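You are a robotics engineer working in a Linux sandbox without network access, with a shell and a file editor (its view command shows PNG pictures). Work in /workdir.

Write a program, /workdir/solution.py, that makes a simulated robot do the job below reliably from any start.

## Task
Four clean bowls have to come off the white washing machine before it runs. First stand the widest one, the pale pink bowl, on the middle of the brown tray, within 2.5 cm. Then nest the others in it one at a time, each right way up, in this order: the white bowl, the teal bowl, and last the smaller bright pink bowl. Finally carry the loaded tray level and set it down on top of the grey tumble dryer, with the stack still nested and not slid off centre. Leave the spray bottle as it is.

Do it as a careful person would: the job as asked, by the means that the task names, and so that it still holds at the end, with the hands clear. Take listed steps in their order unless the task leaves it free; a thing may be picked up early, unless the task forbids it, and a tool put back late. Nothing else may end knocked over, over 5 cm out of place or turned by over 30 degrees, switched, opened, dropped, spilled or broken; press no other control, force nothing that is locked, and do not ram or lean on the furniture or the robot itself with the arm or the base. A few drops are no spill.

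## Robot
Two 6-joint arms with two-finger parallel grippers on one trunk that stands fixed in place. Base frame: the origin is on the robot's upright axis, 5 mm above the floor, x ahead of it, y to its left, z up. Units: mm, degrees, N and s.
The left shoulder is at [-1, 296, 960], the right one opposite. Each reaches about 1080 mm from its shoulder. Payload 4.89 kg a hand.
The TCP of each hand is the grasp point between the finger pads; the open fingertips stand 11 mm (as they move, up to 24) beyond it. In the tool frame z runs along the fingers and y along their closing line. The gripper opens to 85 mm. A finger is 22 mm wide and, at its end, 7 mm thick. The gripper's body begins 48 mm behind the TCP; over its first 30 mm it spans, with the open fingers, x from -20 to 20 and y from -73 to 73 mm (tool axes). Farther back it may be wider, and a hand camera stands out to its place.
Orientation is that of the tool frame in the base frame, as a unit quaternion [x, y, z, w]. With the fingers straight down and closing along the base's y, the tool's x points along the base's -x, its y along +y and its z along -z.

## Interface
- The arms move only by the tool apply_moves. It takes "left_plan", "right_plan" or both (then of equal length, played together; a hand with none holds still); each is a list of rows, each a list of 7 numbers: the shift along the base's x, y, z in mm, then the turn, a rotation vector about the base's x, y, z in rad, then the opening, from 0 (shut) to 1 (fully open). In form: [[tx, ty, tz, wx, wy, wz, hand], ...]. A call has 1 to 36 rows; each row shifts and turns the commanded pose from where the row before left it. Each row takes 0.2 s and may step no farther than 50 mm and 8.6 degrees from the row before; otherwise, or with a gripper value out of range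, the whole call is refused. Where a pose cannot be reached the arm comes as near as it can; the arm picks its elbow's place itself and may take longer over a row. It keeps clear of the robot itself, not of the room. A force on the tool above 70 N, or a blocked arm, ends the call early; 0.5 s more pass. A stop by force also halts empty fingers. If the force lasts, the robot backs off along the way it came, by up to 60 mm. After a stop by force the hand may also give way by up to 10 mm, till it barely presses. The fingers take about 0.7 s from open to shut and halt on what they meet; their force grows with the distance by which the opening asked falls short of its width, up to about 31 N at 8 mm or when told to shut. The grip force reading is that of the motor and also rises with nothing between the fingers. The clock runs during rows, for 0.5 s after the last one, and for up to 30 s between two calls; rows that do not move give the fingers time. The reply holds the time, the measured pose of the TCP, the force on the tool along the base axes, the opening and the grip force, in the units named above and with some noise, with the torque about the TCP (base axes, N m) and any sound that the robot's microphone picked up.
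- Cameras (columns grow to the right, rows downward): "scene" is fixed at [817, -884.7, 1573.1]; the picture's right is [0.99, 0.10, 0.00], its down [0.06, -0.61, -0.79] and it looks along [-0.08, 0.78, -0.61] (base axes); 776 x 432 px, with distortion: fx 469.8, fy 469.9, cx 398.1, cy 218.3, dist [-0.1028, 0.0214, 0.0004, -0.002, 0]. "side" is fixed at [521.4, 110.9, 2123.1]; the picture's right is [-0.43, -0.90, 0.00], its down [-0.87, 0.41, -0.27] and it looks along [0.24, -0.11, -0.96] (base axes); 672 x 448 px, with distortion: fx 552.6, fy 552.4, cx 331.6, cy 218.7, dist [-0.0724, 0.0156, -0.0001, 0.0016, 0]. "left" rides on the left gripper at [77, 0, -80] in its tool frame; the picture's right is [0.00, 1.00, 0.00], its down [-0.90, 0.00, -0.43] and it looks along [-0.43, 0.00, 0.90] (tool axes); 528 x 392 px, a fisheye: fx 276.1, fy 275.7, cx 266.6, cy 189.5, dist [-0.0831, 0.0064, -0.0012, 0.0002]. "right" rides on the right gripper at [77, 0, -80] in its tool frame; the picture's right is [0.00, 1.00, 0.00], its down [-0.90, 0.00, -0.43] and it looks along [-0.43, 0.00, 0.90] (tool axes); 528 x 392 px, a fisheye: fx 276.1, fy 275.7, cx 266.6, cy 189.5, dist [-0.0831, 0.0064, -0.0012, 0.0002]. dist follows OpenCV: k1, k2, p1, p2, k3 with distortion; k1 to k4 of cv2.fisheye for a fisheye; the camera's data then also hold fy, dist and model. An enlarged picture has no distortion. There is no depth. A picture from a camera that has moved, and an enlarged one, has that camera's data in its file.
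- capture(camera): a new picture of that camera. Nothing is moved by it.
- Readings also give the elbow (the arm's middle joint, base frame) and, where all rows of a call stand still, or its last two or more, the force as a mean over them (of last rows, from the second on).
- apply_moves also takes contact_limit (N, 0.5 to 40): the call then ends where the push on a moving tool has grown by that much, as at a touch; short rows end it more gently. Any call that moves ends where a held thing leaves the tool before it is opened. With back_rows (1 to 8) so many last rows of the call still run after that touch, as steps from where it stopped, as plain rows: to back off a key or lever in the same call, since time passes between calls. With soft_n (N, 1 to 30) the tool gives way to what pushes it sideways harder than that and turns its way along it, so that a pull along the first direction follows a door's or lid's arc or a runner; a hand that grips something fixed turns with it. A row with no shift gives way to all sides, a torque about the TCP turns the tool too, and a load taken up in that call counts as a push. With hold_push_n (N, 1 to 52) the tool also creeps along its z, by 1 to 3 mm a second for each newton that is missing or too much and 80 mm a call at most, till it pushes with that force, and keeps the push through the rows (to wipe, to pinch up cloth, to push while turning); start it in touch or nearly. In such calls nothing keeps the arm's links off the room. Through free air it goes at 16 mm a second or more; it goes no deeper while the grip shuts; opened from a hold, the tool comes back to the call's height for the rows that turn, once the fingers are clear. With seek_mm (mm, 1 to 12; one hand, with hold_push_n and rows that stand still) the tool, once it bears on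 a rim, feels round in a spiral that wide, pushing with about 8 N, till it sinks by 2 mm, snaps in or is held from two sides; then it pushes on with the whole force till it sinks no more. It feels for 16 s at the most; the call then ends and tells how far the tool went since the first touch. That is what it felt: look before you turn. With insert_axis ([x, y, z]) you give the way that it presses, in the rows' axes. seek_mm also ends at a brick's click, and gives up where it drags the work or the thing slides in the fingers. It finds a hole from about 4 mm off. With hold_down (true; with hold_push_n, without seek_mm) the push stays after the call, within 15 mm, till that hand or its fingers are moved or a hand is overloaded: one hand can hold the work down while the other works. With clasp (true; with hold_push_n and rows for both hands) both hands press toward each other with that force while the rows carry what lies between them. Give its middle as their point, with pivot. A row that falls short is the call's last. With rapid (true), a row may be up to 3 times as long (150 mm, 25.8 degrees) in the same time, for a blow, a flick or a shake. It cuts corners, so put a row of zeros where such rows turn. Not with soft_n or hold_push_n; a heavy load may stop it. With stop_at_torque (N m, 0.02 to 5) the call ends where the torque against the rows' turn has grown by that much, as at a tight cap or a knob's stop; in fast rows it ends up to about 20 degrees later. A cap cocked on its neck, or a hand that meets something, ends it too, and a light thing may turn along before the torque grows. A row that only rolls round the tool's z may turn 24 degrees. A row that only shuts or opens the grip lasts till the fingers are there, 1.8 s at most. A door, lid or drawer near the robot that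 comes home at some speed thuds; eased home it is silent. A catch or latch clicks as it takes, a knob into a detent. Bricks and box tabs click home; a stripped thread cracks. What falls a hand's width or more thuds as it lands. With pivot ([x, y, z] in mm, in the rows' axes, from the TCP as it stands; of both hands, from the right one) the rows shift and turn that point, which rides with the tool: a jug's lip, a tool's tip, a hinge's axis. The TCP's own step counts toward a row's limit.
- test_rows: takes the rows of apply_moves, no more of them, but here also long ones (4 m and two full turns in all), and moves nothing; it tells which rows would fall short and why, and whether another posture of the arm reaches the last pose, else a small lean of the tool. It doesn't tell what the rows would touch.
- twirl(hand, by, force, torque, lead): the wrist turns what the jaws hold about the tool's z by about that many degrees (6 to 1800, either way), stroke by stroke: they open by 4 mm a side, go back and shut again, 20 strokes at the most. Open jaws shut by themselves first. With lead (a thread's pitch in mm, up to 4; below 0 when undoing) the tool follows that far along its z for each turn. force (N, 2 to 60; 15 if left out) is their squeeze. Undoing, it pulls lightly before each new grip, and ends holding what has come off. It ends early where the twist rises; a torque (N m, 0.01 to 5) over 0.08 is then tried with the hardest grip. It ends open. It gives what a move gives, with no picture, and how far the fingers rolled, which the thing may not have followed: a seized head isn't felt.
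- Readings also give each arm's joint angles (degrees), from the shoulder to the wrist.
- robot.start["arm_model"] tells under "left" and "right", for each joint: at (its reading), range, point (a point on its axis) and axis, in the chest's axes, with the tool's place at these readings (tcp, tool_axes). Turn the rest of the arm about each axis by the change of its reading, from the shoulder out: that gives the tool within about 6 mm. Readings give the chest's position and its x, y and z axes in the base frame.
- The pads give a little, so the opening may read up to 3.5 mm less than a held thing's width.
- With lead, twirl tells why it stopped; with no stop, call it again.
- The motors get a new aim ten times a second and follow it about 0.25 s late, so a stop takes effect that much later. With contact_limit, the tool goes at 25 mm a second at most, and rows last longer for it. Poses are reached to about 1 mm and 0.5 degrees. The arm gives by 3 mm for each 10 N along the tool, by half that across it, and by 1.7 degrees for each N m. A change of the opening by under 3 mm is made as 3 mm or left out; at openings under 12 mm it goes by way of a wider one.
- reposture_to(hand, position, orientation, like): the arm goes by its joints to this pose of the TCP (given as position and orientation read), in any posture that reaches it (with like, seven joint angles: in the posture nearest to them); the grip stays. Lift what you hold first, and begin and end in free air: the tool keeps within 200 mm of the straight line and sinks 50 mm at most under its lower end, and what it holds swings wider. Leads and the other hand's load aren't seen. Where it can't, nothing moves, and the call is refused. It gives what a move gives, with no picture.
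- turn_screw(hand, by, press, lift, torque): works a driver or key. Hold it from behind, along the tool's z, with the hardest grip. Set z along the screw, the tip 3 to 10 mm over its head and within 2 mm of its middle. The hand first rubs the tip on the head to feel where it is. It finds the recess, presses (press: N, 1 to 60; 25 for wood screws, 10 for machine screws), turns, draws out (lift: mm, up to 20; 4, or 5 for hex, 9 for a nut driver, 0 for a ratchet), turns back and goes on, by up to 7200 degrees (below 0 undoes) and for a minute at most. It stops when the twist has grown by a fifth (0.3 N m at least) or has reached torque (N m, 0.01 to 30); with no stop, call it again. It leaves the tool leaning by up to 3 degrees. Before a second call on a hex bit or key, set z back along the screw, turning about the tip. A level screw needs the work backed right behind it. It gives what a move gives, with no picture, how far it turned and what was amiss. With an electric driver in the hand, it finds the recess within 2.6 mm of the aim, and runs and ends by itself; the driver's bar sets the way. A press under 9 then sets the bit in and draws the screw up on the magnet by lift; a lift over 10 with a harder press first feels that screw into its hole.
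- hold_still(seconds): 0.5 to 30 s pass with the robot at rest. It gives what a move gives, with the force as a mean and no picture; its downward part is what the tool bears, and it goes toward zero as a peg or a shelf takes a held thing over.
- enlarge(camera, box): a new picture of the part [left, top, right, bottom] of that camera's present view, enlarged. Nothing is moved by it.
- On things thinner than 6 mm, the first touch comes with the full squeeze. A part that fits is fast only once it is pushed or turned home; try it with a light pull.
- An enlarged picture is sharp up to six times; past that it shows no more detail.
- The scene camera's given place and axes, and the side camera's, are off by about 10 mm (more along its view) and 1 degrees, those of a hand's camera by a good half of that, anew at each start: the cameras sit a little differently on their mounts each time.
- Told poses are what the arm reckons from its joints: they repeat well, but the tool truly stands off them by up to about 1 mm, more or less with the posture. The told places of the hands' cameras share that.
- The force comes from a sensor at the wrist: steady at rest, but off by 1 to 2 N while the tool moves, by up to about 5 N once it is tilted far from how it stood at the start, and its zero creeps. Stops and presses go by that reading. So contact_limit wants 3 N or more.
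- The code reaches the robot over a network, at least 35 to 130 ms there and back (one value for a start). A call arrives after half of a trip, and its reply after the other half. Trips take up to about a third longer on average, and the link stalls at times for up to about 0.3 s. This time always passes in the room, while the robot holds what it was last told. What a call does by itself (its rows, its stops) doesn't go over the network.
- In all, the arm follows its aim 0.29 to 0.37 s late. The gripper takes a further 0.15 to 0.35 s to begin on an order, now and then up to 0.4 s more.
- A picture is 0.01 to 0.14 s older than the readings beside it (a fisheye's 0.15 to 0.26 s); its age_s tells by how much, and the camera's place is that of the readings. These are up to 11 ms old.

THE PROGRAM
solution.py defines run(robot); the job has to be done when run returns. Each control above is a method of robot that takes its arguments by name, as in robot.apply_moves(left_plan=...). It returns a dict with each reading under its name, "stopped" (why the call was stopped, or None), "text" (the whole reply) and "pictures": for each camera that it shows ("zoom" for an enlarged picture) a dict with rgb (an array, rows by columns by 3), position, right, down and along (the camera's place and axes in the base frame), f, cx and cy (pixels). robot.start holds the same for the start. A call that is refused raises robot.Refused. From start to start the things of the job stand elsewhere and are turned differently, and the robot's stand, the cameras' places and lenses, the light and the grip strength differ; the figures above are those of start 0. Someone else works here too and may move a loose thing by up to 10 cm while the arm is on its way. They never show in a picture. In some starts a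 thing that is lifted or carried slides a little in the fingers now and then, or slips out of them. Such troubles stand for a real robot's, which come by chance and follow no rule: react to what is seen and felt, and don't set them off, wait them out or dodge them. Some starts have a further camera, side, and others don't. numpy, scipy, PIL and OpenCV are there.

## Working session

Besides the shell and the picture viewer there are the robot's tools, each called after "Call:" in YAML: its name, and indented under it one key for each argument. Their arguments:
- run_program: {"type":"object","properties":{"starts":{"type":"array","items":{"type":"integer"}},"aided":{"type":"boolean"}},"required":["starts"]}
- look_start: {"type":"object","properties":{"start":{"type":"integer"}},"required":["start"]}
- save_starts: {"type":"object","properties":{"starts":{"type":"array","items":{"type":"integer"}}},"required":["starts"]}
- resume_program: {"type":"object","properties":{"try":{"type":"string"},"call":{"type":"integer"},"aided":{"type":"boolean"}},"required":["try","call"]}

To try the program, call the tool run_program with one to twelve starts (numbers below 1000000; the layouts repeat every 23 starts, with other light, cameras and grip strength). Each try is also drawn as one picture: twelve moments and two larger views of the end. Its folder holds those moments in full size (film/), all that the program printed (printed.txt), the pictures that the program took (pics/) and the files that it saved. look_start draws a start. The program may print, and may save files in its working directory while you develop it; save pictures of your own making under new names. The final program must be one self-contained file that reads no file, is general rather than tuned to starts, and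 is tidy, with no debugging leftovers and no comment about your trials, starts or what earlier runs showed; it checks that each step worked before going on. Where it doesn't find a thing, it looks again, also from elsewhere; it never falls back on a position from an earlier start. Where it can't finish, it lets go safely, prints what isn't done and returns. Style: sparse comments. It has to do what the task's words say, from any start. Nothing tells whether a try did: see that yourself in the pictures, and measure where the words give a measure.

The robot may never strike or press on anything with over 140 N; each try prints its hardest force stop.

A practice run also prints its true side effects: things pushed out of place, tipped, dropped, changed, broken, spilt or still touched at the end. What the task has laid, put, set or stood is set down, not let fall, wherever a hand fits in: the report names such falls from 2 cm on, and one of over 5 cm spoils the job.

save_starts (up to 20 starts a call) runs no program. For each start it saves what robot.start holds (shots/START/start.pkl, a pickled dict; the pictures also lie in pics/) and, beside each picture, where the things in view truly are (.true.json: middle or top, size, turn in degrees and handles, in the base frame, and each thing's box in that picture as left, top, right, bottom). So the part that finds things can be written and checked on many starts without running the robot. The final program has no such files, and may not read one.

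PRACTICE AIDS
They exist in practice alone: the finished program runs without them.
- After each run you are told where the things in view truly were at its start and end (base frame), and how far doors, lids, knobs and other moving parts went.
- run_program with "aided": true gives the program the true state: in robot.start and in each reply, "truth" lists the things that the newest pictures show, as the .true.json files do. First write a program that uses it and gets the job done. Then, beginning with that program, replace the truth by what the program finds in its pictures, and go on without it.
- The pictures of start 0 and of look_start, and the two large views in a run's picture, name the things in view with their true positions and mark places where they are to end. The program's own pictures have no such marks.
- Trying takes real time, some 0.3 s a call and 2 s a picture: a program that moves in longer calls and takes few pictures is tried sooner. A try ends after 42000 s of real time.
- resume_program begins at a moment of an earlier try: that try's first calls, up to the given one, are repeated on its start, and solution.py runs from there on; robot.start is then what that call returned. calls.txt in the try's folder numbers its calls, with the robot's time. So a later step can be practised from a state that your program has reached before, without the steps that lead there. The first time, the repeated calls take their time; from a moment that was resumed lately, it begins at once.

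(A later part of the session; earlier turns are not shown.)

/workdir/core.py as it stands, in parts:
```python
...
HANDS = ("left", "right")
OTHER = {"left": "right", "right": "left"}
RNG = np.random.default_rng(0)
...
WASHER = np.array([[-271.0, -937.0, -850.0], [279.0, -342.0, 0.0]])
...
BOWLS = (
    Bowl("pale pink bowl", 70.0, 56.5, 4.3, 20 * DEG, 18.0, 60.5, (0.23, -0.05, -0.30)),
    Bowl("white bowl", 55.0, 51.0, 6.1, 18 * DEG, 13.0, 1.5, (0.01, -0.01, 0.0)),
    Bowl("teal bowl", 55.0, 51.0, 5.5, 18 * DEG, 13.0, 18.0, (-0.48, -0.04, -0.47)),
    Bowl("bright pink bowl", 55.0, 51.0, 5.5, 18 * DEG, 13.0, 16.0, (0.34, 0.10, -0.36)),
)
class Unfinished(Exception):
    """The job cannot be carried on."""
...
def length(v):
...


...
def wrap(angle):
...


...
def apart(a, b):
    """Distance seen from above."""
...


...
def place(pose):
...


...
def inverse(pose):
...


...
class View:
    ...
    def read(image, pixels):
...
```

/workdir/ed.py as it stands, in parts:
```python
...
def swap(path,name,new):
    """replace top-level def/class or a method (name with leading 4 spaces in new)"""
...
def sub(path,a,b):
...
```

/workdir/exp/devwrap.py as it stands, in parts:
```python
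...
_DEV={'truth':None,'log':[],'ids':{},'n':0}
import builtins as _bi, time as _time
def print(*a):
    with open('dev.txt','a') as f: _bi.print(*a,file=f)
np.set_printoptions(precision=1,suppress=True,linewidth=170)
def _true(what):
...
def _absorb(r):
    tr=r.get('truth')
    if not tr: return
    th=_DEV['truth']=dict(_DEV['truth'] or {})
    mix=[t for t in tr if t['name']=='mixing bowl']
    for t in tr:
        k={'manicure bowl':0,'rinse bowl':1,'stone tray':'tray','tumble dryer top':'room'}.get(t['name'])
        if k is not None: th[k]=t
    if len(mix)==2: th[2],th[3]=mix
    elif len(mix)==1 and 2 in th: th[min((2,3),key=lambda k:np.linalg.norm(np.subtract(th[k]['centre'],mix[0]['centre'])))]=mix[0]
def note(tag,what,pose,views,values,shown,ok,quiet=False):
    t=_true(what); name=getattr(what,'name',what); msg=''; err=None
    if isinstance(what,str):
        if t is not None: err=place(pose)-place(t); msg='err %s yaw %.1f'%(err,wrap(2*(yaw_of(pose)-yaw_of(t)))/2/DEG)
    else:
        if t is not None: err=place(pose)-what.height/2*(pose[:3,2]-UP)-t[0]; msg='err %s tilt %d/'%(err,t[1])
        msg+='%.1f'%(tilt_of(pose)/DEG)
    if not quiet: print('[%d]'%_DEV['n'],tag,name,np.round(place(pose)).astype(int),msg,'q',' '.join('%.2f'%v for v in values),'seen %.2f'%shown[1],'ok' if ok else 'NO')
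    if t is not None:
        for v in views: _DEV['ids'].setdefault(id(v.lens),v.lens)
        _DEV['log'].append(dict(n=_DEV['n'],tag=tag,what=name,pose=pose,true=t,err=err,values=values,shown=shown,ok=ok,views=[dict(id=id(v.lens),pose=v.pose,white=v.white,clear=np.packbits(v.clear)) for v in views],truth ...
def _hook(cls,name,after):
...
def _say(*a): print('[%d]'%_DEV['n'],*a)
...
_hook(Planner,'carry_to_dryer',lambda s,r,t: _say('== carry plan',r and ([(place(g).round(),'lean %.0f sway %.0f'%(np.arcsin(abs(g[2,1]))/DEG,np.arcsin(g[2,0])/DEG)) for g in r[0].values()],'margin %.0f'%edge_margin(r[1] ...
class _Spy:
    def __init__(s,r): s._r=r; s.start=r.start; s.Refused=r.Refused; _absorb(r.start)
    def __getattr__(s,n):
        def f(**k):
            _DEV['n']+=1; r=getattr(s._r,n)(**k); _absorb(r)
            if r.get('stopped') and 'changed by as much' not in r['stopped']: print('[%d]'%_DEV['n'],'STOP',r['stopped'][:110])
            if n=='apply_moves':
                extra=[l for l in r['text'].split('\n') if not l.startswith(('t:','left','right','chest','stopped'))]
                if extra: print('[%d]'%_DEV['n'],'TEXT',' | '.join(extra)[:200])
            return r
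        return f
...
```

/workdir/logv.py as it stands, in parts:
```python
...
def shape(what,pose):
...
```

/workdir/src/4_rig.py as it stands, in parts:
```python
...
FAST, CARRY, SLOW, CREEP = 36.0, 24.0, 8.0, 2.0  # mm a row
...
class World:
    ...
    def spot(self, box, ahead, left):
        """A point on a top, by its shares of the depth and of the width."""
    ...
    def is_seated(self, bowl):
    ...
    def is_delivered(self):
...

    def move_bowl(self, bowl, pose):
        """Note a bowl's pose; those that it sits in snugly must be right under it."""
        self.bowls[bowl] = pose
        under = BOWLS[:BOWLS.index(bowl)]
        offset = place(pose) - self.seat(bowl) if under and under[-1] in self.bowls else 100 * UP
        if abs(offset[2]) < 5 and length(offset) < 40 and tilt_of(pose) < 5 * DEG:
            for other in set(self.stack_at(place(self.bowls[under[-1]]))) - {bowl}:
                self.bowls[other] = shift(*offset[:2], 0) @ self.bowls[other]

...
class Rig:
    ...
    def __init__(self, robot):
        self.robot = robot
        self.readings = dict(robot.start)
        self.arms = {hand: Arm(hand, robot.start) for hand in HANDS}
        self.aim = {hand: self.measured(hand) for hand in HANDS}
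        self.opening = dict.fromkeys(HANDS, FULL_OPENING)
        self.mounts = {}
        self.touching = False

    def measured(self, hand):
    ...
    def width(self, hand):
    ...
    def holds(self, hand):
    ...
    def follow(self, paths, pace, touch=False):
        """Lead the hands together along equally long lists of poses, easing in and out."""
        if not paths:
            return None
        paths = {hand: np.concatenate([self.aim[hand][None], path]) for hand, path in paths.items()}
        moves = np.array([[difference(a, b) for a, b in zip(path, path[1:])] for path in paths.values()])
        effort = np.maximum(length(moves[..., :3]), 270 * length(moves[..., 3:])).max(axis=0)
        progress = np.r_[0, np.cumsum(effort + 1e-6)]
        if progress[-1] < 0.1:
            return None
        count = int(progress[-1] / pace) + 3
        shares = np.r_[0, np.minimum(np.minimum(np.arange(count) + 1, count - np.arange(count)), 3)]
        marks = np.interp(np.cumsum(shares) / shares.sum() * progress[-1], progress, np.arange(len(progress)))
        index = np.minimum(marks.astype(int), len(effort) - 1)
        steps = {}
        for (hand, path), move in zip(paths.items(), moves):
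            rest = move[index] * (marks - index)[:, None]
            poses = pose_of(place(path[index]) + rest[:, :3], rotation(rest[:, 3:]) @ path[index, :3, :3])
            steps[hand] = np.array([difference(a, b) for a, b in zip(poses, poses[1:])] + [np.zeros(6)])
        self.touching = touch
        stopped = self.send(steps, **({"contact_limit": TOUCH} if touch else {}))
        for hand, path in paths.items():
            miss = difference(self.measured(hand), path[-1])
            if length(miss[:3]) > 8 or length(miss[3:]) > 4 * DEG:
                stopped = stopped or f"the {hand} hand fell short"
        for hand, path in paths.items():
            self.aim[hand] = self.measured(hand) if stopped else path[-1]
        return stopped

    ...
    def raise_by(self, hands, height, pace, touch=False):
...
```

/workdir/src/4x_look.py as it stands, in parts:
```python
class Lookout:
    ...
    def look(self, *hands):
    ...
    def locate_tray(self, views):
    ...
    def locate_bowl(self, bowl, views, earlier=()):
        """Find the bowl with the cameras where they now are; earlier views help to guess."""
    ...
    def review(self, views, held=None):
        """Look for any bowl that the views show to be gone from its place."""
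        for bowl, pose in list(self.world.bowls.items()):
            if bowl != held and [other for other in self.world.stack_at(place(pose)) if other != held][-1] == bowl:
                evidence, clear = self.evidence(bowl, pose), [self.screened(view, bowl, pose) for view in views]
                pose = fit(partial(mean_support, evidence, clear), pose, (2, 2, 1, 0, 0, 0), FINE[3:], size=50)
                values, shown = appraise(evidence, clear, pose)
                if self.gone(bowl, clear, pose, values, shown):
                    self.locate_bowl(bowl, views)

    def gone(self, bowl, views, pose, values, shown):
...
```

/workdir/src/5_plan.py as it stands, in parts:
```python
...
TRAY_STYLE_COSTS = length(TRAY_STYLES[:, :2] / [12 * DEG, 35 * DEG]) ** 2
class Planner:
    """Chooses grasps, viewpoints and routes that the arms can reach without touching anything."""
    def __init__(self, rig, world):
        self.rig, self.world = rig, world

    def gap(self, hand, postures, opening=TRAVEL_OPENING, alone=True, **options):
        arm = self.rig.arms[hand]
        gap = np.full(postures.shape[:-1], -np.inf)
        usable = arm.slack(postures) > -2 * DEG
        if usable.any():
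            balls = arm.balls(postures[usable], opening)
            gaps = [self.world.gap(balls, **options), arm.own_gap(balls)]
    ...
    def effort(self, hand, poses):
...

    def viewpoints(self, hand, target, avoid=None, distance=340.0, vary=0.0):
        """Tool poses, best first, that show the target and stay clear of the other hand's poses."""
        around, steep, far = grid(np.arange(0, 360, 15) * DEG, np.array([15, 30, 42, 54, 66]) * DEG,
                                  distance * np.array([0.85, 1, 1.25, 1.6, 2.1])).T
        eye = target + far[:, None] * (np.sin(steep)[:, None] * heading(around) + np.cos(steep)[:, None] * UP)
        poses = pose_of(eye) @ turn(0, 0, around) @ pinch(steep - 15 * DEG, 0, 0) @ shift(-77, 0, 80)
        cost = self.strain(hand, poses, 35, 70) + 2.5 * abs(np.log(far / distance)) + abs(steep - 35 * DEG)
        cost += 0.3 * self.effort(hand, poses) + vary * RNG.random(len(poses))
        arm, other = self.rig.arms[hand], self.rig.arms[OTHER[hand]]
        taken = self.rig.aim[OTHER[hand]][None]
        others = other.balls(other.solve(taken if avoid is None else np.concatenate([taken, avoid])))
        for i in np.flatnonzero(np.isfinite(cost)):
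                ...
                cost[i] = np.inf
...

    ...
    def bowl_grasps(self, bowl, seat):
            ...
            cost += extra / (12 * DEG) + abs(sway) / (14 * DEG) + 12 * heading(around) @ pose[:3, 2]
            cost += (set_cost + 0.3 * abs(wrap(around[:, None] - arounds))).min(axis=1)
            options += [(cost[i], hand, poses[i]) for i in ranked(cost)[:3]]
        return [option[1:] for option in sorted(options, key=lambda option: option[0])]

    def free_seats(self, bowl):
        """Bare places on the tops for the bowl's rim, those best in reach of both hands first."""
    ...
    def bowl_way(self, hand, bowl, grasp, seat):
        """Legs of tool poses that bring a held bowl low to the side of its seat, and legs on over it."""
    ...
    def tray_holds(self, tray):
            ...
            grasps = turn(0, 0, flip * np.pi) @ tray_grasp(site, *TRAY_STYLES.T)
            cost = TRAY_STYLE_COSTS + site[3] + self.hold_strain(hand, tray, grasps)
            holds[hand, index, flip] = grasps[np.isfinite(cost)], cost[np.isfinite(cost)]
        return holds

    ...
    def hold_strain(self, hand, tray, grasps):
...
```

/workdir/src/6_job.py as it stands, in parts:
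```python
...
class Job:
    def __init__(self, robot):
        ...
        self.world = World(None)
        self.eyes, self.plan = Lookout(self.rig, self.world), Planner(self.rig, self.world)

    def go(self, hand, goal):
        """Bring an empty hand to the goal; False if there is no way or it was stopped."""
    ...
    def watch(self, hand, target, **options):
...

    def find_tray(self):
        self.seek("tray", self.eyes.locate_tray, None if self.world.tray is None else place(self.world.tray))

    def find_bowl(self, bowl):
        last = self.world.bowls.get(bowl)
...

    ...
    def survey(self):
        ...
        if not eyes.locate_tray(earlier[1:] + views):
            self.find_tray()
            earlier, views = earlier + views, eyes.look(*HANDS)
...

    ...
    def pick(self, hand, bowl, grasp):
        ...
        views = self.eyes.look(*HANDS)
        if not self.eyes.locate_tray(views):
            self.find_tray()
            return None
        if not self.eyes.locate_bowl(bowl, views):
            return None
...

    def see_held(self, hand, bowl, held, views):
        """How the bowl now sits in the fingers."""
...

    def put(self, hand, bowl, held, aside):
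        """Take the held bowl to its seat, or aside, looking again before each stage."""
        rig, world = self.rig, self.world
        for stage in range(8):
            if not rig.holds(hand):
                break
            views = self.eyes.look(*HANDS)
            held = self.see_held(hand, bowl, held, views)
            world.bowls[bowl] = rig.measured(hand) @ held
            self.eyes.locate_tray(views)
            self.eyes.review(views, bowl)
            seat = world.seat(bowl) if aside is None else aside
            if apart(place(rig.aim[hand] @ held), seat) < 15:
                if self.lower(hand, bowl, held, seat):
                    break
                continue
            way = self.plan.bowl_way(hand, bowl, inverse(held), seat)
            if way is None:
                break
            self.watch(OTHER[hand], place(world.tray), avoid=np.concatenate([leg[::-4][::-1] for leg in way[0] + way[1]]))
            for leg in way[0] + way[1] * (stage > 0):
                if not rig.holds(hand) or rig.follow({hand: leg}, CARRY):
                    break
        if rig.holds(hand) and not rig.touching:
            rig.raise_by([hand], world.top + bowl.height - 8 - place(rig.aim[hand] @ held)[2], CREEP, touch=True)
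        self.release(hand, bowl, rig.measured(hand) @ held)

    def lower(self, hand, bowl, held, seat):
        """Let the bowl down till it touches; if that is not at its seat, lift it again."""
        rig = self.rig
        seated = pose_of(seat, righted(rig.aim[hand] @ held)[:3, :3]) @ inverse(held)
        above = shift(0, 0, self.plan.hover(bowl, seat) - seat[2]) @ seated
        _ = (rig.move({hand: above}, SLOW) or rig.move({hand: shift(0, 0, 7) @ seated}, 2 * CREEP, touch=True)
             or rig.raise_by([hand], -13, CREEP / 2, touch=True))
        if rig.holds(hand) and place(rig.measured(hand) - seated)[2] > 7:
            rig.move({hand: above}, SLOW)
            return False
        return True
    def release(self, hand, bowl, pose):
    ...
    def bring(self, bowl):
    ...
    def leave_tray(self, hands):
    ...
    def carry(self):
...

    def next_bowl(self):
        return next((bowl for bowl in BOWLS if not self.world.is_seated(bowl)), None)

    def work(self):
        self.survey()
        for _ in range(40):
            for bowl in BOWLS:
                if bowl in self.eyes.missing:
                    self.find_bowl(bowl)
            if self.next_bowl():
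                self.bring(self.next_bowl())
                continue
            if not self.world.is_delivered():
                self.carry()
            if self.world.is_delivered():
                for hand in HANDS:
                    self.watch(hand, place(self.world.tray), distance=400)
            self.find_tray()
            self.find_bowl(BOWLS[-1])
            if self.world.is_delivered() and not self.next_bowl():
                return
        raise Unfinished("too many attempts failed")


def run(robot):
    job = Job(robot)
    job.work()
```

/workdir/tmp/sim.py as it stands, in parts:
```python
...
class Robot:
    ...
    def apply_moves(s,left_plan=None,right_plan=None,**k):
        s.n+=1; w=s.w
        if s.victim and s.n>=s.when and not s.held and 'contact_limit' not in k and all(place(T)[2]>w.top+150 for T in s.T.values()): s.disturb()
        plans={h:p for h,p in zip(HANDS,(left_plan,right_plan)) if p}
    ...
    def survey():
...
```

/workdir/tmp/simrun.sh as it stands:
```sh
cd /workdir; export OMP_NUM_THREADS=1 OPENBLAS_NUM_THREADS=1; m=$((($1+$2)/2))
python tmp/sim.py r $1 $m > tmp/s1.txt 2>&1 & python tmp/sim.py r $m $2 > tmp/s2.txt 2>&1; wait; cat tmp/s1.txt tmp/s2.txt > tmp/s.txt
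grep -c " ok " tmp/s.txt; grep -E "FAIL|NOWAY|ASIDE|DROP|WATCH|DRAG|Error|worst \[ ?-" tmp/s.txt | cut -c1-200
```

```bash
cd /workdir && python - <<'E'
from ed import *
P='src/5_plan.py'; J='src/6_job.py'; L='src/4x_look.py'
sub(P,"""        self.rig, self.world = rig, world

    def gap""","""        self.rig, self.world = rig, world
        self.setbacks = 0

    def varied(self, costs):
        \"\"\"The costs, shuffled a little after repeated setbacks so that something else is tried.\"\"\"
        return costs + np.clip(self.setbacks - 1, 0, 3) * 0.6 * RNG.random(np.shape(costs))

    def gap""")
sub(P,", distance=340.0, vary=0.0):",", distance=340.0):")
sub(P,"        cost += 0.3 * self.effort(hand, poses) + vary * RNG.random(len(poses))\n","        cost = self.varied(cost + 0.3 * self.effort(hand, poses))\n")
sub(P,"            cost += (set_cost + 0.3 * abs(wrap(around[:, None] - arounds))).min(axis=1)\n","            cost = self.varied(cost + (set_cost + 0.3 * abs(wrap(around[:, None] - arounds))).min(axis=1))\n")
sub(P,"            cost = TRAY_STYLE_COSTS + site[3] + self.hold_strain(hand, tray, grasps)\n","            cost = self.varied(TRAY_STYLE_COSTS + site[3] + self.hold_strain(hand, tray, grasps))\n")
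sub(L,"                if self.gone(bowl, clear, pose, values, shown):","                if bowl in self.missing or self.gone(bowl, clear, pose, values, shown):")
swap(J,'seek','''
    def seek(self, bowl=None):
        """Look from one place after another till the bowl, or else the tray, is found."""
        for attempt in range(12):
            views = self.eyes.look(*HANDS)
            found = self.eyes.locate_tray(views)
            if self.eyes.locate_bowl(bowl, views) if bowl else found:
                return
            last = self.world.bowls.get(bowl) if bowl else self.world.tray
            anywhere = self.world.spot(WASHER, *RNG.uniform(0.2, 0.8, 2))
            self.plan.setbacks += 1
            self.watch(HANDS[attempt % 2], anywhere if last is None or attempt > 3 else place(last))
        raise Unfinished(f"the {bowl.name if bowl else 'tray'} was not found")
''')
swap(J,'find_tray','    '); swap(J,'find_bowl','    ')
s=open(J).read().replace("self.find_tray()","self.seek()").replace("self.find_bowl(","self.seek(")
import re
s=re.sub(r'\n    \n\n','\n',s); s=re.sub(r'\n    \n\n','\n',s)
open(J,'w').write(s)
sub(J,"""        if not self.eyes.locate_tray(views):
            self.seek()
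            return None
        if not self.eyes.locate_bowl""","""        self.eyes.locate_tray(views)
        if not self.eyes.locate_bowl""")
swap(J,'put','''
    def put(self, hand, bowl, held, aside):
        """Take the held bowl to its seat, or aside, looking again before each stage."""
        rig, world = self.rig, self.world
        for stage in range(10):
            if not rig.holds(hand):
                break
            views = self.eyes.look(*HANDS)
            held = self.see_held(hand, bowl, held, views)
            world.bowls[bowl] = rig.measured(hand) @ held
            tray_seen = self.eyes.locate_tray(views)
            self.eyes.review(views, bowl)
            seat = world.seat(bowl) if aside is None else aside
            if stage < 6 and (self.eyes.missing or not tray_seen and bowl == BOWLS[0]):
                self.plan.setbacks += 2
                self.watch(OTHER[hand], place(world.tray))
            elif apart(place(rig.aim[hand] @ held), seat) < 15:
                if self.lower(hand, bowl, held, seat):
                    break
            elif aside is None and world.next_bowl() != bowl or not self.convey(hand, bowl, held, seat, stage > 0):
                aside = self.plan.free_seats(bowl)[stage]
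        else:
            rig.raise_by([hand], world.top + bowl.height - 8 - place(rig.aim[hand] @ held)[2], CREEP, touch=True)
        self.release(hand, bowl, rig.measured(hand) @ held)

    def convey(self, hand, bowl, held, seat, all_the_way):
        """Carry the bowl to the side of the seat or all the way over it; False if there is no way."""
        way = self.plan.bowl_way(hand, bowl, inverse(held), seat)
        if way is None:
            return False
        beside, onward = way
        self.watch(OTHER[hand], place(self.world.tray), avoid=np.concatenate([leg[::-4][::-1] for leg in beside + onward]))
        for leg in beside + onward * all_the_way:
            if not self.rig.holds(hand) or self.rig.follow({hand: leg}, CARRY):
                break
        return True
''')
swap(J,'next_bowl','    ')
swap(J,'work','''
    def work(self):
        world = self.world
        self.survey()
        for _ in range(30):
            for bowl in BOWLS:
                if bowl in self.eyes.missing:
                    self.seek(bowl)
            step = world.next_step()
            self.plan.setbacks = self.plan.setbacks + 1 if step == self.step else 0
            self.step = step
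            if world.next_bowl():
                self.bring(world.next_bowl())
                continue
            if not world.is_delivered():
                self.carry()
            for hand in [hand for hand in HANDS if not self.watch(hand, place(world.tray), distance=400)]:
                self.watch(hand, place(world.tray))
            self.seek()
            self.seek(BOWLS[-1])
            if world.next_step() is None:
                return
        raise Unfinished("too many attempts failed")

    def let_go(self):
        """Set down whatever is held and draw the hands back from it."""
        hands = [hand for hand in HANDS if self.rig.holds(hand)]
        if hands:
            self.rig.raise_by(hands, -150, CREEP, touch=True)
            self.leave_tray(hands)
''')
swap(J,'run','''
def run(robot):
    job = Job(robot)
    try:
        job.work()
    except (Unfinished, robot.Refused) as trouble:
        print(f"Not done: {job.step}, and what follows it ({trouble}).")
        job.let_go()
''')
sub(J,"Planner(self.rig, self.world)\n","Planner(self.rig, self.world)\n        self.step = \"finding the tray and the bowls\"\n")
s=open(J).read(); s=re.sub(r'\n    \n\n','\n',s); open(J,'w').write(s)
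R='src/4_rig.py'
sub(R,"    def move_bowl(",'''    def next_bowl(self):
        return next((bowl for bowl in BOWLS if not self.is_seated(bowl)), None)

    def next_step(self):
        if self.next_bowl():
            return f"stacking the {self.next_bowl().name} on the tray"
        return None if self.is_delivered() else "carrying the tray to the dryer"

    def move_bowl(''')
sub(R,"        self.touching = False\n",""); sub(R,"        self.touching = touch\n","")
sub('tmp/sim.py',"all(place(T)[2]>w.top+150 for T in s.T.values())","all(place(T)[2]>w.top+150 or apart(place(T),place(w.tray if s.victim=='tray' else w.bowls[s.victim]))>250 for T in s.T.values())")
D='exp/devwrap.py'
sub(D,"    mix=[t for t in tr","    before=dict(th)\n    mix=[t for t in tr")
sub(D,"def note(","""    hands=[r.get(h+'_position') or _DEV['pos'][i] for i,h in enumerate(HANDS)]; old=_DEV.get('pos',hands); _DEV['pos']=hands
    for k in th:
        if k!='room' and k in before:
            d=np.subtract(th[k]['centre'],before[k]['centre'])
            if length(d)>25 and not _DEV.get('shut'): print('[%d]'%_DEV['n'],'JUMP',k,d,'yaw',th[k]['yaw']-before[k]['yaw'],'hands',[int(length(np.subtract(p,before[k]['centre']))) for p in old+hands])
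def note(""")
sub(D,"            _DEV['n']+=1; r=getattr(s._r,n)(**k); _absorb(r)\n","""            _DEV['n']+=1; r=getattr(s._r,n)(**k)
            if n=='apply_moves': _DEV['shut']=any(p[0][6]==0 for h,p in k.items() if h.endswith('_plan'))
            _absorb(r)
""")
sub(D,"class _Spy:","""def _tray(s,r,paths,*a):
    if len(paths)==2 and not any(s.opening.values()): _say('two hands',r,[(s.width(h),s.readings[h+'_wrist_force']) for h in HANDS],_DEV['truth'] and [_DEV['truth']['tray'][k] for k in('foot_top_z','tilt')])
_hook(Rig,'follow',_tray)
class _Spy:""")
sub(D,"def print(*a):\n","def print(*a):\n    if str(a[0]).startswith('Not done'): _bi.print(*a)\n")
E
sh build.sh exp/devwrap.py; sh tmp/simrun.sh 23 69
```

```text
45
42 FAIL the hands cannot both reach the tray L19 n 66 rows 608 worst [61. 16.  5.] margin -347 moved tray,retake 5s
```

Call:
run_program:
  starts: [3,13,19,6,18,15,21,22,4,7]
  aided: true

```text
start 3: the program ran to its end; ended at 259 s after 152 calls; force stops 0; side effects: none; picture: runs/016_start3/film.png
truly, at the start (base frame, mm): manicure bowl middle [1029.0, -12.0, 881.0], turned -6.0 degrees; stone tray middle [787.0, -69.0, 864.0], turned -54.0 degrees; rinse bowl middle [1044.0, -272.0, 879.0], turned -69.0 degrees; mixing bowl middle [717.0, -324.0, 879.0], turned -29.0 degrees; mixing bowl middle [898.0, -378.0, 879.0], turned 96.0 degrees; tumble dryer top top [879.0, 470.0, 853.0], turned -86.0 degrees
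truly, at the end (base frame, mm): manicure bowl middle [753.0, 359.0, 885.0], turned -25.0 degrees; stone tray middle [759.0, 357.0, 864.0], turned -71.0 degrees; rinse bowl middle [757.0, 357.0, 890.0], turned -81.0 degrees; mixing bowl middle [756.0, 357.0, 909.0], turned -45.0 degrees; mixing bowl middle [758.0, 356.0, 927.0], turned 78.0 degrees; tumble dryer top top [879.0, 470.0, 853.0], turned -86.0 degrees; tumble dryer start button middle [604.0, 198.0, 764.0], slid to -0.0 (shut 0.0, open 2.0); tumble dryer power button middle [597.0, 302.0, 764.0], slid to -0.0 (shut 0.0, open 2.0); tumble dryer program dial middle [580.0, 457.0, 780.0], turned to -0.0 degrees (shut 0.0, open 315.0); washing machine soap drawer middle [719.0, 5.0, 773.0], slid to 0.0 (shut 0.0, open 200.0); glass cleaner spray trigger middle [870.0, 717.0, 1078.0], turned to -0.0 degrees (shut 0.0, open 20.0); glass cleaner spray middle [872.0, 680.0, 988.0], turned -86.0 degrees; hand towel middle [1050.0, 393.0, 1317.0], its own corners [[981.0, 488.0, 1306.0], [982.0, 478.0, 1312.0], [964.0, 477.0, 1316.0], [991.0, 485.0, 1323.0]], 28% lying open; hand towel middle [1065.0, 143.0, 1317.0], its own corners [[996.0, 238.0, 1306.0], [997.0, 229.0, 1312.0], [979.0, 228.0, 1316.0], [1007.0, 236.0, 1323.0]], 28% lying open
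truly, parts that move: washing machine program dial turns from 0 (shut) to 315 (open) degrees: -0 at the start, -0 to -0 on the way, -0 at the end; washing machine power button slides from 0 (shut) to 2 (open) mm: -0 at the start, -0 to -0 on the way, -0 at the end; washing machine start button slides from 0 (shut) to 2 (open) mm: -0 at the start, -0 to -0 on the way, -0 at the end; washing machine soap drawer slides from 0 (shut) to 200 (open) mm: 0 at the start, 0 to 0 on the way, 0 at the end; tumble dryer start button slides from 0 (shut) to 2 (open) mm: -0 at the start, -0 to -0 on the way, -0 at the end; tumble dryer program dial turns from 0 (shut) to 315 (open) degrees: -0 at the start, -0 to -0 on the way, -0 at the end; tumble dryer water tank slides from 0 (shut) to 200 (open) mm: 0 at the start, 0 to 0 on the way, 0 at the end; glass cleaner spray trigger turns from 0 (shut) to 20 (open) degrees: -0 at the start, -0 to -0 on the way, -0 at the end
END [(-6, 2, 21, 0), (-2, 0, 26, 0), (-3, 0, 45, 2), (-1, -1, 63, 1)] cpu 44

start 13: the program ran to its end; ended at 256 s after 151 calls; force stops 0; side effects: none; picture: runs/016_start13/film.png
truly, at the start (base frame, mm): manicure bowl middle [1059.0, -80.0, 878.0], turned -45.0 degrees; stone tray middle [791.0, -140.0, 861.0], turned -2.0 degrees; rinse bowl middle [1099.0, -315.0, 876.0], turned 154.0 degrees; mixing bowl middle [754.0, -384.0, 876.0], turned 74.0 degrees; mixing bowl middle [916.0, -415.0, 876.0], turned 18.0 degrees; tumble dryer top top [986.0, 427.0, 850.0], turned -92.0 degrees
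truly, at the end (base frame, mm): manicure bowl middle [826.0, 321.0, 882.0], turned -133.0 degrees; stone tray middle [825.0, 312.0, 861.0], turned -92.0 degrees; rinse bowl middle [825.0, 315.0, 887.0], turned 66.0 degrees; mixing bowl middle [825.0, 315.0, 904.0], turned -16.0 degrees; mixing bowl middle [825.0, 315.0, 921.0], turned -71.0 degrees; tumble dryer top top [986.0, 427.0, 850.0], turned -92.0 degrees; tumble dryer start button middle [685.0, 182.0, 761.0], slid to -0.0 (shut 0.0, open 2.0); tumble dryer power button middle [689.0, 287.0, 761.0], slid to -0.0 (shut 0.0, open 2.0); tumble dryer program dial middle [687.0, 443.0, 777.0], turned to -0.0 degrees (shut 0.0, open 315.0); glass cleaner spray trigger middle [1105.0, 557.0, 1075.0], turned to -0.0 degrees (shut 0.0, open 20.0); washing machine soap drawer middle [782.0, -21.0, 770.0], slid to 0.0 (shut 0.0, open 200.0); glass cleaner spray middle [1104.0, 520.0, 985.0], turned -92.0 degrees
truly, parts that move: washing machine program dial turns from 0 (shut) to 315 (open) degrees: -0 at the start, -0 to -0 on the way, -0 at the end; tumble dryer start button slides from 0 (shut) to 2 (open) mm: -0 at the start, -0 to -0 on the way, -0 at the end; tumble dryer power button slides from 0 (shut) to 2 (open) mm: -0 at the start, -0 to -0 on the way, -0 at the end; washing machine power button slides from 0 (shut) to 2 (open) mm: -0 at the start, -0 to -0 on the way, -0 at the end; washing machine start button slides from 0 (shut) to 2 (open) mm: -0 at the start, -0 to -0 on the way, -0 at the end; washing machine soap drawer slides from 0 (shut) to 200 (open) mm: 0 at the start, 0 to 0 on the way, 0 at the end; washing machine door turns from 0 (shut) to 130 (open) degrees: 0 at the start, 0 to 0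 on the way, 0 at the end; tumble dryer program dial turns from 0 (shut) to 315 (open) degrees: -0 at the start, -0 to -0 on the way, -0 at the end
END [(1, 9, 21, 0), (0, 3, 26, 0), (0, 3, 43, 0), (0, 3, 60, 1)] cpu 45

start 19: the program crashed; ended at 105 s after 58 calls; force stops 0; side effects: rinse bowl is still touched; picture: runs/016_start19/film.png
truly, at the start (base frame, mm): manicure bowl middle [705.0, 777.0, 885.0], turned 114.0 degrees; stone tray middle [509.0, 522.0, 867.0], turned -65.0 degrees; rinse bowl middle [783.0, 590.0, 882.0], turned -108.0 degrees; mixing bowl middle [668.0, 333.0, 882.0], turned 90.0 degrees; mixing bowl middle [855.0, 390.0, 882.0], turned -179.0 degrees; tumble dryer top top [252.0, 986.0, 856.0], turned -42.0 degrees; washing machine soap drawer middle [463.0, 542.0, 776.0], slid to 0.0 (shut 0.0, open 200.0); tumble dryer start button middle [246.0, 599.0, 767.0], slid to -0.0 (shut 0.0, open 2.0)
truly, at the end (base frame, mm): manicure bowl middle [508.0, 526.0, 889.0], turned 117.0 degrees; stone tray middle [509.0, 522.0, 867.0], turned -65.0 degrees; rinse bowl middle [652.0, 563.0, 911.0], turned -107.0 degrees; mixing bowl middle [668.0, 333.0, 882.0], turned 90.0 degrees; mixing bowl middle [855.0, 390.0, 882.0], turned -179.0 degrees; tumble dryer top top [252.0, 986.0, 856.0], turned -42.0 degrees; washing machine soap drawer middle [463.0, 542.0, 776.0], slid to 0.0 (shut 0.0, open 200.0); washing machine program dial middle [536.0, 354.0, 783.0], turned to -0.0 degrees (shut 0.0, open 315.0); washing machine cord middle [734.0, 931.0, 951.0]
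truly, parts that move: washing machine soap drawer slides from 0 (shut) to 200 (open) mm: 0 at the start, 0 to 0 on the way, 0 at the end; tumble dryer start button slides from 0 (shut) to 2 (open) mm: -0 at the start, -0 to -0 on the way, -0 at the end; washing machine program dial turns from 0 (shut) to 315 (open) degrees: -0 at the start, -0 to -0 on the way, -0 at the end; washing machine start button slides from 0 (shut) to 2 (open) mm: -0 at the start, -0 to -0 on the way, -0 at the end; washing machine power button slides from 0 (shut) to 2 (open) mm: -0 at the start, -0 to -0 on the way, -0 at the end
END [(-1, 4, 22, 0), (143, 41, 44, 0), (159, -189, 15, 0), (346, -132, 15, 0)] cpu 32
Traceback (most recent call last):
  File "solution.py", line 1557, in run
    try: _run(_Spy(robot))
         ~~~~^^^^^^^^^^^^^
  File "solution.py", line 1464, in run
    job.work()
    ~~~~~~~~^^
  File "solution.py", line 1441, in work
    self.bring(world.next_bowl())
    ~~~~~~~~~~^^^^^^^^^^^^^^^^^^^
  File "solution.py", line 1367, in bring
    self.put(hand, bowl, held, aside)
    ~~~~~~~~^^^^^^^^^^^^^^^^^^^^^^^^^
  File "solution.py", line 1327, in put
    aside = self.plan.free_seats(bowl)[stage]
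            ~~~~~~~~~~~~~~~~~~~~~~~~~~^^^^^^^
IndexError: index 1 is out of bounds for axis 0 with size 0

start 6: the program ran to its end; ended at 270 s after 150 calls; force stops 0; side effects: none; picture: runs/016_start6/film.png
truly, at the start (base frame, mm): manicure bowl middle [836.0, -43.0, 886.0], turned 155.0 degrees; stone tray middle [608.0, 70.0, 868.0], turned -150.0 degrees; rinse bowl middle [675.0, -259.0, 883.0], turned -47.0 degrees; mixing bowl middle [395.0, -60.0, 883.0], turned 131.0 degrees; mixing bowl middle [476.0, -230.0, 883.0], turned -23.0 degrees; tumble dryer top top [1117.0, 316.0, 857.0], turned -139.0 degrees; laundry liquid bottle middle [505.0, -328.0, 1401.0], turned -139.0 degrees; washing powder box middle [633.0, -365.0, 1407.0], turned -140.0 degrees; washing machine program dial middle [456.0, 106.0, 784.0], turned to -0.0 degrees (shut 0.0, open 315.0); washing powder box middle [759.0, -256.0, 1407.0], turned -139.0 degrees
truly, at the end (base frame, mm): manicure bowl middle [924.0, 360.0, 890.0], turned 169.0 degrees; stone tray middle [923.0, 357.0, 868.0], turned -138.0 degrees; rinse bowl middle [921.0, 366.0, 894.0], turned -30.0 degrees; mixing bowl middle [921.0, 366.0, 909.0], turned 150.0 degrees; mixing bowl middle [919.0, 368.0, 927.0], turned -3.0 degrees; tumble dryer top top [1117.0, 316.0, 857.0], turned -139.0 degrees; tumble dryer start button middle [733.0, 366.0, 768.0], slid to -0.0 (shut 0.0, open 2.0); washing machine soap drawer middle [652.0, 157.0, 777.0], slid to 0.0 (shut 0.0, open 200.0); tumble dryer program dial middle [923.0, 544.0, 784.0], turned to -0.0 degrees (shut 0.0, open 315.0); washing machine program dial middle [456.0, 106.0, 784.0], turned to -0.0 degrees (shut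 0.0, open 315.0)
truly, parts that move: washing machine program dial turns from 0 (shut) to 315 (open) degrees: -0 at the start, -0 to -0 on the way, -0 at the end; washing machine soap drawer slides from 0 (shut) to 200 (open) mm: 0 at the start, 0 to 0 on the way, 0 at the end; washing machine power button slides from 0 (shut) to 2 (open) mm: -0 at the start, -0 to -0 on the way, -0 at the end; tumble dryer start button slides from 0 (shut) to 2 (open) mm: -0 at the start, -0 to -0 on the way, -0 at the end; washing machine start button slides from 0 (shut) to 2 (open) mm: -0 at the start, -0 to -0 on the way, -0 at the end; tumble dryer power button slides from 0 (shut) to 2 (open) mm: -0 at the start, -0 to -0 on the way, -0 at the end; tumble dryer program dial turns from 0 (shut) to 315 (open) degrees: -0 at the start, -0 to -0 on the way, -0 at the end; tumble dryer water tank slides from 0 (shut) to 200 (open) mm: 0 at the start, 0 to 0 on the way, 0 at the end
END [(1, 3, 22, 0), (-2, 9, 26, 0), (-2, 9, 41, 1), (-4, 11, 59, 6)] cpu 49

start 18: the program crashed; ended at 92 s after 53 calls; force stops 0; side effects: rinse bowl is still touched; picture: runs/016_start18/film.png
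truly, at the start (base frame, mm): manicure bowl middle [967.0, 223.0, 879.0], turned 116.0 degrees; stone tray middle [674.0, 206.0, 861.0], turned 125.0 degrees; rinse bowl middle [1003.0, 11.0, 876.0], turned 109.0 degrees; mixing bowl middle [690.0, -99.0, 876.0], turned -106.0 degrees; mixing bowl middle [855.0, -103.0, 876.0], turned 173.0 degrees; tumble dryer top top [803.0, 740.0, 850.0], turned -85.0 degrees
truly, at the end (base frame, mm): manicure bowl middle [678.0, 209.0, 883.0], turned 118.0 degrees; stone tray middle [674.0, 206.0, 861.0], turned 125.0 degrees; rinse bowl middle [1005.0, 13.0, 917.0], turned 110.0 degrees; mixing bowl middle [690.0, -99.0, 876.0], turned -106.0 degrees; mixing bowl middle [855.0, -103.0, 876.0], turned 173.0 degrees; tumble dryer top top [803.0, 740.0, 850.0], turned -85.0 degrees; washing machine soap drawer middle [654.0, 272.0, 770.0], slid to 0.0 (shut 0.0, open 200.0); tumble dryer start button middle [534.0, 462.0, 761.0], slid to -0.0 (shut 0.0, open 2.0); washing machine program dial middle [578.0, 84.0, 777.0], turned to -0.0 degrees (shut 0.0, open 315.0); washing machine cord middle [1117.0, 371.0, 945.0]; laundry liquid bottle middle [956.0, -135.0, 1394.0], turned -85.0 degrees
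truly, parts that move: washing machine program dial turns from 0 (shut) to 315 (open) degrees: -0 at the start, -0 to -0 on the way, -0 at the end; washing machine power button slides from 0 (shut) to 2 (open) mm: -0 at the start, -0 to -0 on the way, -0 at the end; washing machine start button slides from 0 (shut) to 2 (open) mm: -0 at the start, -0 to -0 on the way, -0 at the end; washing machine soap drawer slides from 0 (shut) to 200 (open) mm: 0 at the start, 0 to 0 on the way, 0 at the end; tumble dryer start button slides from 0 (shut) to 2 (open) mm: -0 at the start, -0 to -0 on the way, -0 at the end
END [(4, 3, 22, 0), (331, -193, 56, 10), (16, -305, 15, 0), (181, -309, 15, 0)] cpu 31
Traceback (most recent call last):
  File "solution.py", line 1557, in run
    try: _run(_Spy(robot))
         ~~~~^^^^^^^^^^^^^
  File "solution.py", line 1464, in run
    job.work()
    ~~~~~~~~^^
  File "solution.py", line 1441, in work
    self.bring(world.next_bowl())
    ~~~~~~~~~~^^^^^^^^^^^^^^^^^^^
  File "solution.py", line 1367, in bring
    self.put(hand, bowl, held, aside)
    ~~~~~~~~^^^^^^^^^^^^^^^^^^^^^^^^^
  File "solution.py", line 1327, in put
    aside = self.plan.free_seats(bowl)[stage]
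            ~~~~~~~~~~~~~~~~~~~~~~~~~~^^^^^^^
IndexError: index 0 is out of bounds for axis 0 with size 0

start 15: the program ran to its end; ended at 334 s after 185 calls; force stops 0; side effects: none; picture: runs/016_start15/film.png
truly, at the start (base frame, mm): manicure bowl middle [641.0, -848.0, 883.0], turned -113.0 degrees; stone tray middle [448.0, -618.0, 866.0], turned -138.0 degrees; rinse bowl middle [446.0, -1023.0, 880.0], turned 114.0 degrees; mixing bowl middle [206.0, -783.0, 880.0], turned 132.0 degrees; mixing bowl middle [277.0, -907.0, 880.0], turned 132.0 degrees; tumble dryer top top [922.0, -397.0, 855.0], turned -138.0 degrees; laundry liquid bottle middle [319.0, -1050.0, 1399.0], turned -138.0 degrees; washing machine program dial middle [264.0, -616.0, 781.0], turned to -0.0 degrees (shut 0.0, open 315.0)
truly, at the end (base frame, mm): manicure bowl middle [775.0, -354.0, 887.0], turned -129.0 degrees; stone tray middle [775.0, -362.0, 866.0], turned -138.0 degrees; rinse bowl middle [774.0, -347.0, 891.0], turned 116.0 degrees; mixing bowl middle [774.0, -347.0, 910.0], turned 133.0 degrees; mixing bowl middle [774.0, -347.0, 925.0], turned 133.0 degrees; tumble dryer top top [922.0, -397.0, 855.0], turned -138.0 degrees; tumble dryer program dial middle [725.0, -172.0, 781.0], turned to -0.0 degrees (shut 0.0, open 315.0); tumble dryer power button middle [616.0, -282.0, 765.0], slid to -0.0 (shut 0.0, open 2.0); glass cleaner spray trigger middle [1052.0, -435.0, 1080.0], turned to -0.0 degrees (shut 0.0, open 20.0); tumble dryer start button middle [538.0, -352.0, 765.0], slid to -0.0 (shut 0.0, open 2.0); hand towel middle [969.0, -579.0, 1319.0], its own corners [[1000.0, -466.0, 1308.0], [993.0, -472.0, 1314.0],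 [981.0, -459.0, 1318.0], [1004.0, -476.0, 1325.0]], 28% lying open; glass cleaner spray middle [1025.0, -460.0, 990.0], turned -138.0 degrees; tumble dryer water tank middle [917.0, -110.0, 773.0], slid to 0.0 (shut 0.0, open 200.0); hand towel middle [783.0, -747.0, 1319.0], its own corners [[814.0, -633.0, 1308.0], [808.0, -640.0, 1314.0], [795.0, -627.0, 1318.0], [819.0, -643.0, 1325.0]], 28% lying open
truly, parts that move: washing machine program dial turns from 0 (shut) to 315 (open) degrees: -0 at the start, -0 to -0 on the way, -0 at the end; tumble dryer program dial turns from 0 (shut) to 315 (open) degrees: -0 at the start, -0 to -0 on the way, -0 at the end; tumble dryer start button slides from 0 (shut) to 2 (open) mm: -0 at the start, -0 to -0 on the way, -0 at the end; tumble dryer power button slides from 0 (shut) to 2 (open) mm: -0 at the start, -0 to -0 on the way, -0 at the end; washing machine power button slides from 0 (shut) to 2 (open) mm: -0 at the start, -0 to -0 on the way, -0 at the end; washing machine soap drawer slides from 0 (shut) to 200 (open) mm: 0 at the start, 0 to 0 on the way, 0 at the end; washing machine start button slides from 0 (shut) to 2 (open) mm: -0 at the start, -0 to -0 on the way, -0 at the end; tumble dryer water tank slides from 0 (shut) to 200 (open) mm: 0 at the start, 0 to 0 on the way, 0 at the end
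END [(0, 8, 21, 0), (-1, 15, 25, 0), (-1, 15, 44, 0), (-1, 15, 59, 0)] cpu 53

start 21: the program ran to its end; ended at 368 s after 200 calls; force stops 0; side effects: none; picture: runs/016_start21/film.png
truly, at the start (base frame, mm): manicure bowl middle [1041.0, 68.0, 877.0], turned 133.0 degrees; stone tray middle [780.0, 48.0, 860.0], turned -13.0 degrees; rinse bowl middle [1008.0, -148.0, 875.0], turned 163.0 degrees; mixing bowl middle [729.0, -221.0, 875.0], turned -174.0 degrees; mixing bowl middle [864.0, -251.0, 875.0], turned -84.0 degrees; tumble dryer top top [840.0, 585.0, 849.0], turned -84.0 degrees; washing machine program dial middle [629.0, -76.0, 776.0], turned to -0.0 degrees (shut 0.0, open 315.0)
truly, at the end (base frame, mm): manicure bowl middle [697.0, 452.0, 881.0], turned 60.0 degrees; stone tray middle [700.0, 447.0, 860.0], turned -84.0 degrees; rinse bowl middle [694.0, 459.0, 886.0], turned 91.0 degrees; mixing bowl middle [695.0, 459.0, 901.0], turned 117.0 degrees; mixing bowl middle [694.0, 458.0, 920.0], turned 175.0 degrees; tumble dryer top top [840.0, 585.0, 849.0], turned -84.0 degrees; tumble dryer start button middle [577.0, 301.0, 760.0], slid to -0.0 (shut 0.0, open 2.0); tumble dryer power button middle [566.0, 405.0, 760.0], slid to -0.0 (shut 0.0, open 2.0); tumble dryer program dial middle [542.0, 558.0, 776.0], turned to -0.0 degrees (shut 0.0, open 315.0); glass cleaner spray trigger middle [950.0, 643.0, 1074.0], turned to -0.0 degrees (shut 0.0, open 20.0); washing machine soap drawer middle [701.0, 113.0, 769.0], slid to 0.0 (shut 0.0, open 200.0); glass cleaner spray middle [954.0, 607.0, 984.0], turned -84.0 degrees
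truly, parts that move: washing machine program dial turns from 0 (shut) to 315 (open) degrees: -0 at the start, -0 to -0 on the way, -0 at the end; glass cleaner spray trigger turns from 0 (shut) to 20 (open) degrees: -0 at the start, -0 to -0 on the way, -0 at the end; washing machine power button slides from 0 (shut) to 2 (open) mm: -0 at the start, -0 to -0 on the way, -0 at the end; washing machine start button slides from 0 (shut) to 2 (open) mm: -0 at the start, -0 to -0 on the way, -0 at the end; washing machine soap drawer slides from 0 (shut) to 200 (open) mm: 0 at the start, 0 to 0 on the way, 0 at the end; tumble dryer start button slides from 0 (shut) to 2 (open) mm: -0 at the start, -0 to -0 on the way, -0 at the end; tumble dryer program dial turns from 0 (shut) to 315 (open) degrees: -0 at the start, -0 to -0 on the way, -0 at the end; tumble dryer water tank slides from 0 (shut) to 200 (open) mm: 0 at the start, 0 to 0 on the way, 0 at the end
END [(-3, 5, 21, 0), (-6, 12, 26, 0), (-5, 12, 41, 2), (-6, 11, 60, 1)] cpu 53

start 22: the program ran to its end; ended at 342 s after 194 calls; force stops 0; side effects: none; picture: runs/016_start22/film.png
truly, at the start (base frame, mm): manicure bowl middle [1018.0, 1.0, 880.0], turned -126.0 degrees; stone tray middle [743.0, 114.0, 862.0], turned -80.0 degrees; rinse bowl middle [1021.0, -178.0, 877.0], turned -88.0 degrees; mixing bowl middle [714.0, -243.0, 877.0], turned 52.0 degrees; mixing bowl middle [872.0, -246.0, 877.0], turned -175.0 degrees; tumble dryer top top [860.0, 575.0, 851.0], turned -85.0 degrees; washing machine start button middle [662.0, -339.0, 762.0], slid to -0.0 (shut 0.0, open 2.0); washing machine program dial middle [633.0, -80.0, 778.0], turned to -0.0 degrees (shut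 0.0, open 315.0); washing machine soap drawer middle [710.0, 107.0, 771.0], slid to 0.0 (shut 0.0, open 200.0)
truly, at the end (base frame, mm): manicure bowl middle [713.0, 449.0, 884.0], turned -121.0 degrees; stone tray middle [720.0, 448.0, 862.0], turned -82.0 degrees; rinse bowl middle [717.0, 447.0, 888.0], turned -90.0 degrees; mixing bowl middle [717.0, 447.0, 907.0], turned 51.0 degrees; mixing bowl middle [718.0, 446.0, 926.0], turned -174.0 degrees; tumble dryer top top [860.0, 575.0, 851.0], turned -85.0 degrees; tumble dryer start button middle [591.0, 298.0, 762.0], slid to -0.0 (shut 0.0, open 2.0); tumble dryer program dial middle [562.0, 556.0, 778.0], turned to -0.0 degrees (shut 0.0, open 315.0); washing machine soap drawer middle [710.0, 107.0, 771.0], slid to 0.0 (shut 0.0, open 200.0)
truly, parts that move: washing machine start button slides from 0 (shut) to 2 (open) mm: -0 at the start, -0 to -0 on the way, -0 at the end; washing machine program dial turns from 0 (shut) to 315 (open) degrees: -0 at the start, -0 to -0 on the way, -0 at the end; washing machine soap drawer slides from 0 (shut) to 200 (open) mm: 0 at the start, 0 to 0 on the way, 0 at the end; washing machine power button slides from 0 (shut) to 2 (open) mm: -0 at the start, -0 to -0 on the way, -0 at the end; tumble dryer start button slides from 0 (shut) to 2 (open) mm: -0 at the start, -0 to -0 on the way, -0 at the end; tumble dryer program dial turns from 0 (shut) to 315 (open) degrees: -0 at the start, -0 to -0 on the way, -0 at the end; tumble dryer power button slides from 0 (shut) to 2 (open) mm: -0 at the start, -0 to -0 on the way, -0 at the end; tumble dryer water tank slides from 0 (shut) to 200 (open) mm: 0 at the start, 0 to 0 on the way, 0 at the end
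END [(-7, 1, 22, 0), (-3, -1, 26, 0), (-3, -1, 45, 0), (-2, -2, 64, 2)] cpu 54

start 4: the program ran to its end; ended at 296 s after 173 calls; force stops 0; side effects: none; picture: runs/016_start4/film.png
truly, at the start (base frame, mm): manicure bowl middle [951.0, -4.0, 877.0], turned 104.0 degrees; stone tray middle [748.0, 34.0, 860.0], turned 91.0 degrees; rinse bowl middle [1010.0, -176.0, 875.0], turned 10.0 degrees; mixing bowl middle [697.0, -240.0, 875.0], turned 91.0 degrees; mixing bowl middle [856.0, -315.0, 875.0], turned -175.0 degrees; tumble dryer top top [843.0, 507.0, 849.0], turned -85.0 degrees; washing machine program dial middle [617.0, -149.0, 776.0], turned to -0.0 degrees (shut 0.0, open 315.0); washing machine soap drawer middle [693.0, 38.0, 769.0], slid to 0.0 (shut 0.0, open 200.0)
truly, at the end (base frame, mm): manicure bowl middle [697.0, 379.0, 881.0], turned 103.0 degrees; stone tray middle [703.0, 380.0, 860.0], turned 91.0 degrees; rinse bowl middle [700.0, 378.0, 886.0], turned 14.0 degrees; mixing bowl middle [700.0, 378.0, 900.0], turned 91.0 degrees; mixing bowl middle [701.0, 378.0, 919.0], turned -176.0 degrees; tumble dryer top top [843.0, 507.0, 849.0], turned -85.0 degrees; tumble dryer start button middle [574.0, 228.0, 760.0], slid to -0.0 (shut 0.0, open 2.0); tumble dryer program dial middle [544.0, 487.0, 776.0], turned to -0.0 degrees (shut 0.0, open 315.0); washing machine soap drawer middle [693.0, 38.0, 769.0], slid to 0.0 (shut 0.0, open 200.0); glass cleaner spray trigger middle [947.0, 651.0, 1074.0], turned to -0.0 degrees (shut 0.0, open 20.0)
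truly, parts that move: washing machine program dial turns from 0 (shut) to 315 (open) degrees: -0 at the start, -0 to -0 on the way, -0 at the end; washing machine soap drawer slides from 0 (shut) to 200 (open) mm: 0 at the start, 0 to 0 on the way, 0 at the end; washing machine power button slides from 0 (shut) to 2 (open) mm: -0 at the start, -0 to -0 on the way, -0 at the end; washing machine start button slides from 0 (shut) to 2 (open) mm: -0 at the start, -0 to -0 on the way, -0 at the end; tumble dryer start button slides from 0 (shut) to 2 (open) mm: -0 at the start, -0 to -0 on the way, -0 at the end; tumble dryer program dial turns from 0 (shut) to 315 (open) degrees: -0 at the start, -0 to -0 on the way, -0 at the end; tumble dryer water tank slides from 0 (shut) to 200 (open) mm: 0 at the start, 0 to 0 on the way, 0 at the end; glass cleaner spray trigger turns from 0 (shut) to 20 (open) degrees: -0 at the start, -0 to -0 on the way, -0 at the end
END [(-6, -1, 21, 0), (-3, -2, 26, 0), (-3, -2, 40, 0), (-2, -2, 59, 1)] cpu 48

start 7: the program ran to its end; ended at 256 s after 151 calls; force stops 0; side effects: none; picture: runs/016_start7/film.png
truly, at the start (base frame, mm): manicure bowl middle [993.0, -9.0, 886.0], turned 133.0 degrees; stone tray middle [778.0, -34.0, 869.0], turned -84.0 degrees; rinse bowl middle [1040.0, -213.0, 883.0], turned 7.0 degrees; mixing bowl middle [732.0, -286.0, 883.0], turned -176.0 degrees; mixing bowl middle [891.0, -342.0, 883.0], turned 31.0 degrees; tumble dryer top top [869.0, 516.0, 858.0], turned -86.0 degrees; washing machine program dial middle [636.0, -138.0, 784.0], turned to -0.0 degrees (shut 0.0, open 315.0)
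truly, at the end (base frame, mm): manicure bowl middle [718.0, 385.0, 890.0], turned 136.0 degrees; stone tray middle [727.0, 383.0, 869.0], turned -84.0 degrees; rinse bowl middle [719.0, 383.0, 894.0], turned 10.0 degrees; mixing bowl middle [719.0, 383.0, 909.0], turned -170.0 degrees; mixing bowl middle [719.0, 383.0, 926.0], turned 33.0 degrees; tumble dryer top top [869.0, 516.0, 858.0], turned -86.0 degrees; tumble dryer start button middle [597.0, 240.0, 768.0], slid to -0.0 (shut 0.0, open 2.0); tumble dryer power button middle [589.0, 345.0, 768.0], slid to -0.0 (shut 0.0, open 2.0); tumble dryer program dial middle [570.0, 499.0, 784.0], turned to -0.0 degrees (shut 0.0, open 315.0); washing machine soap drawer middle [714.0, 49.0, 777.0], slid to 0.0 (shut 0.0, open 200.0)
truly, parts that move: washing machine program dial turns from 0 (shut) to 315 (open) degrees: -0 at the start, -0 to -0 on the way, -0 at the end; washing machine power button slides from 0 (shut) to 2 (open) mm: -0 at the start, -0 to -0 on the way, -0 at the end; washing machine start button slides from 0 (shut) to 2 (open) mm: -0 at the start, -0 to -0 on the way, -0 at the end; washing machine soap drawer slides from 0 (shut) to 200 (open) mm: 0 at the start, 0 to 0 on the way, 0 at the end; tumble dryer start button slides from 0 (shut) to 2 (open) mm: -0 at the start, -0 to -0 on the way, -0 at the end; tumble dryer program dial turns from 0 (shut) to 315 (open) degrees: -0 at the start, -0 to -0 on the way, -0 at the end; tumble dryer water tank slides from 0 (shut) to 200 (open) mm: 0 at the start, 0 to 0 on the way, 0 at the end; glass cleaner spray trigger turns from 0 (shut) to 20 (open) degrees: -0 at the start, -0 to -0 on the way, -0 at the end
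END [(-9, 2, 21, 0), (-8, 0, 25, 0), (-8, 0, 40, 1), (-8, 0, 57, 1)] cpu 46
```

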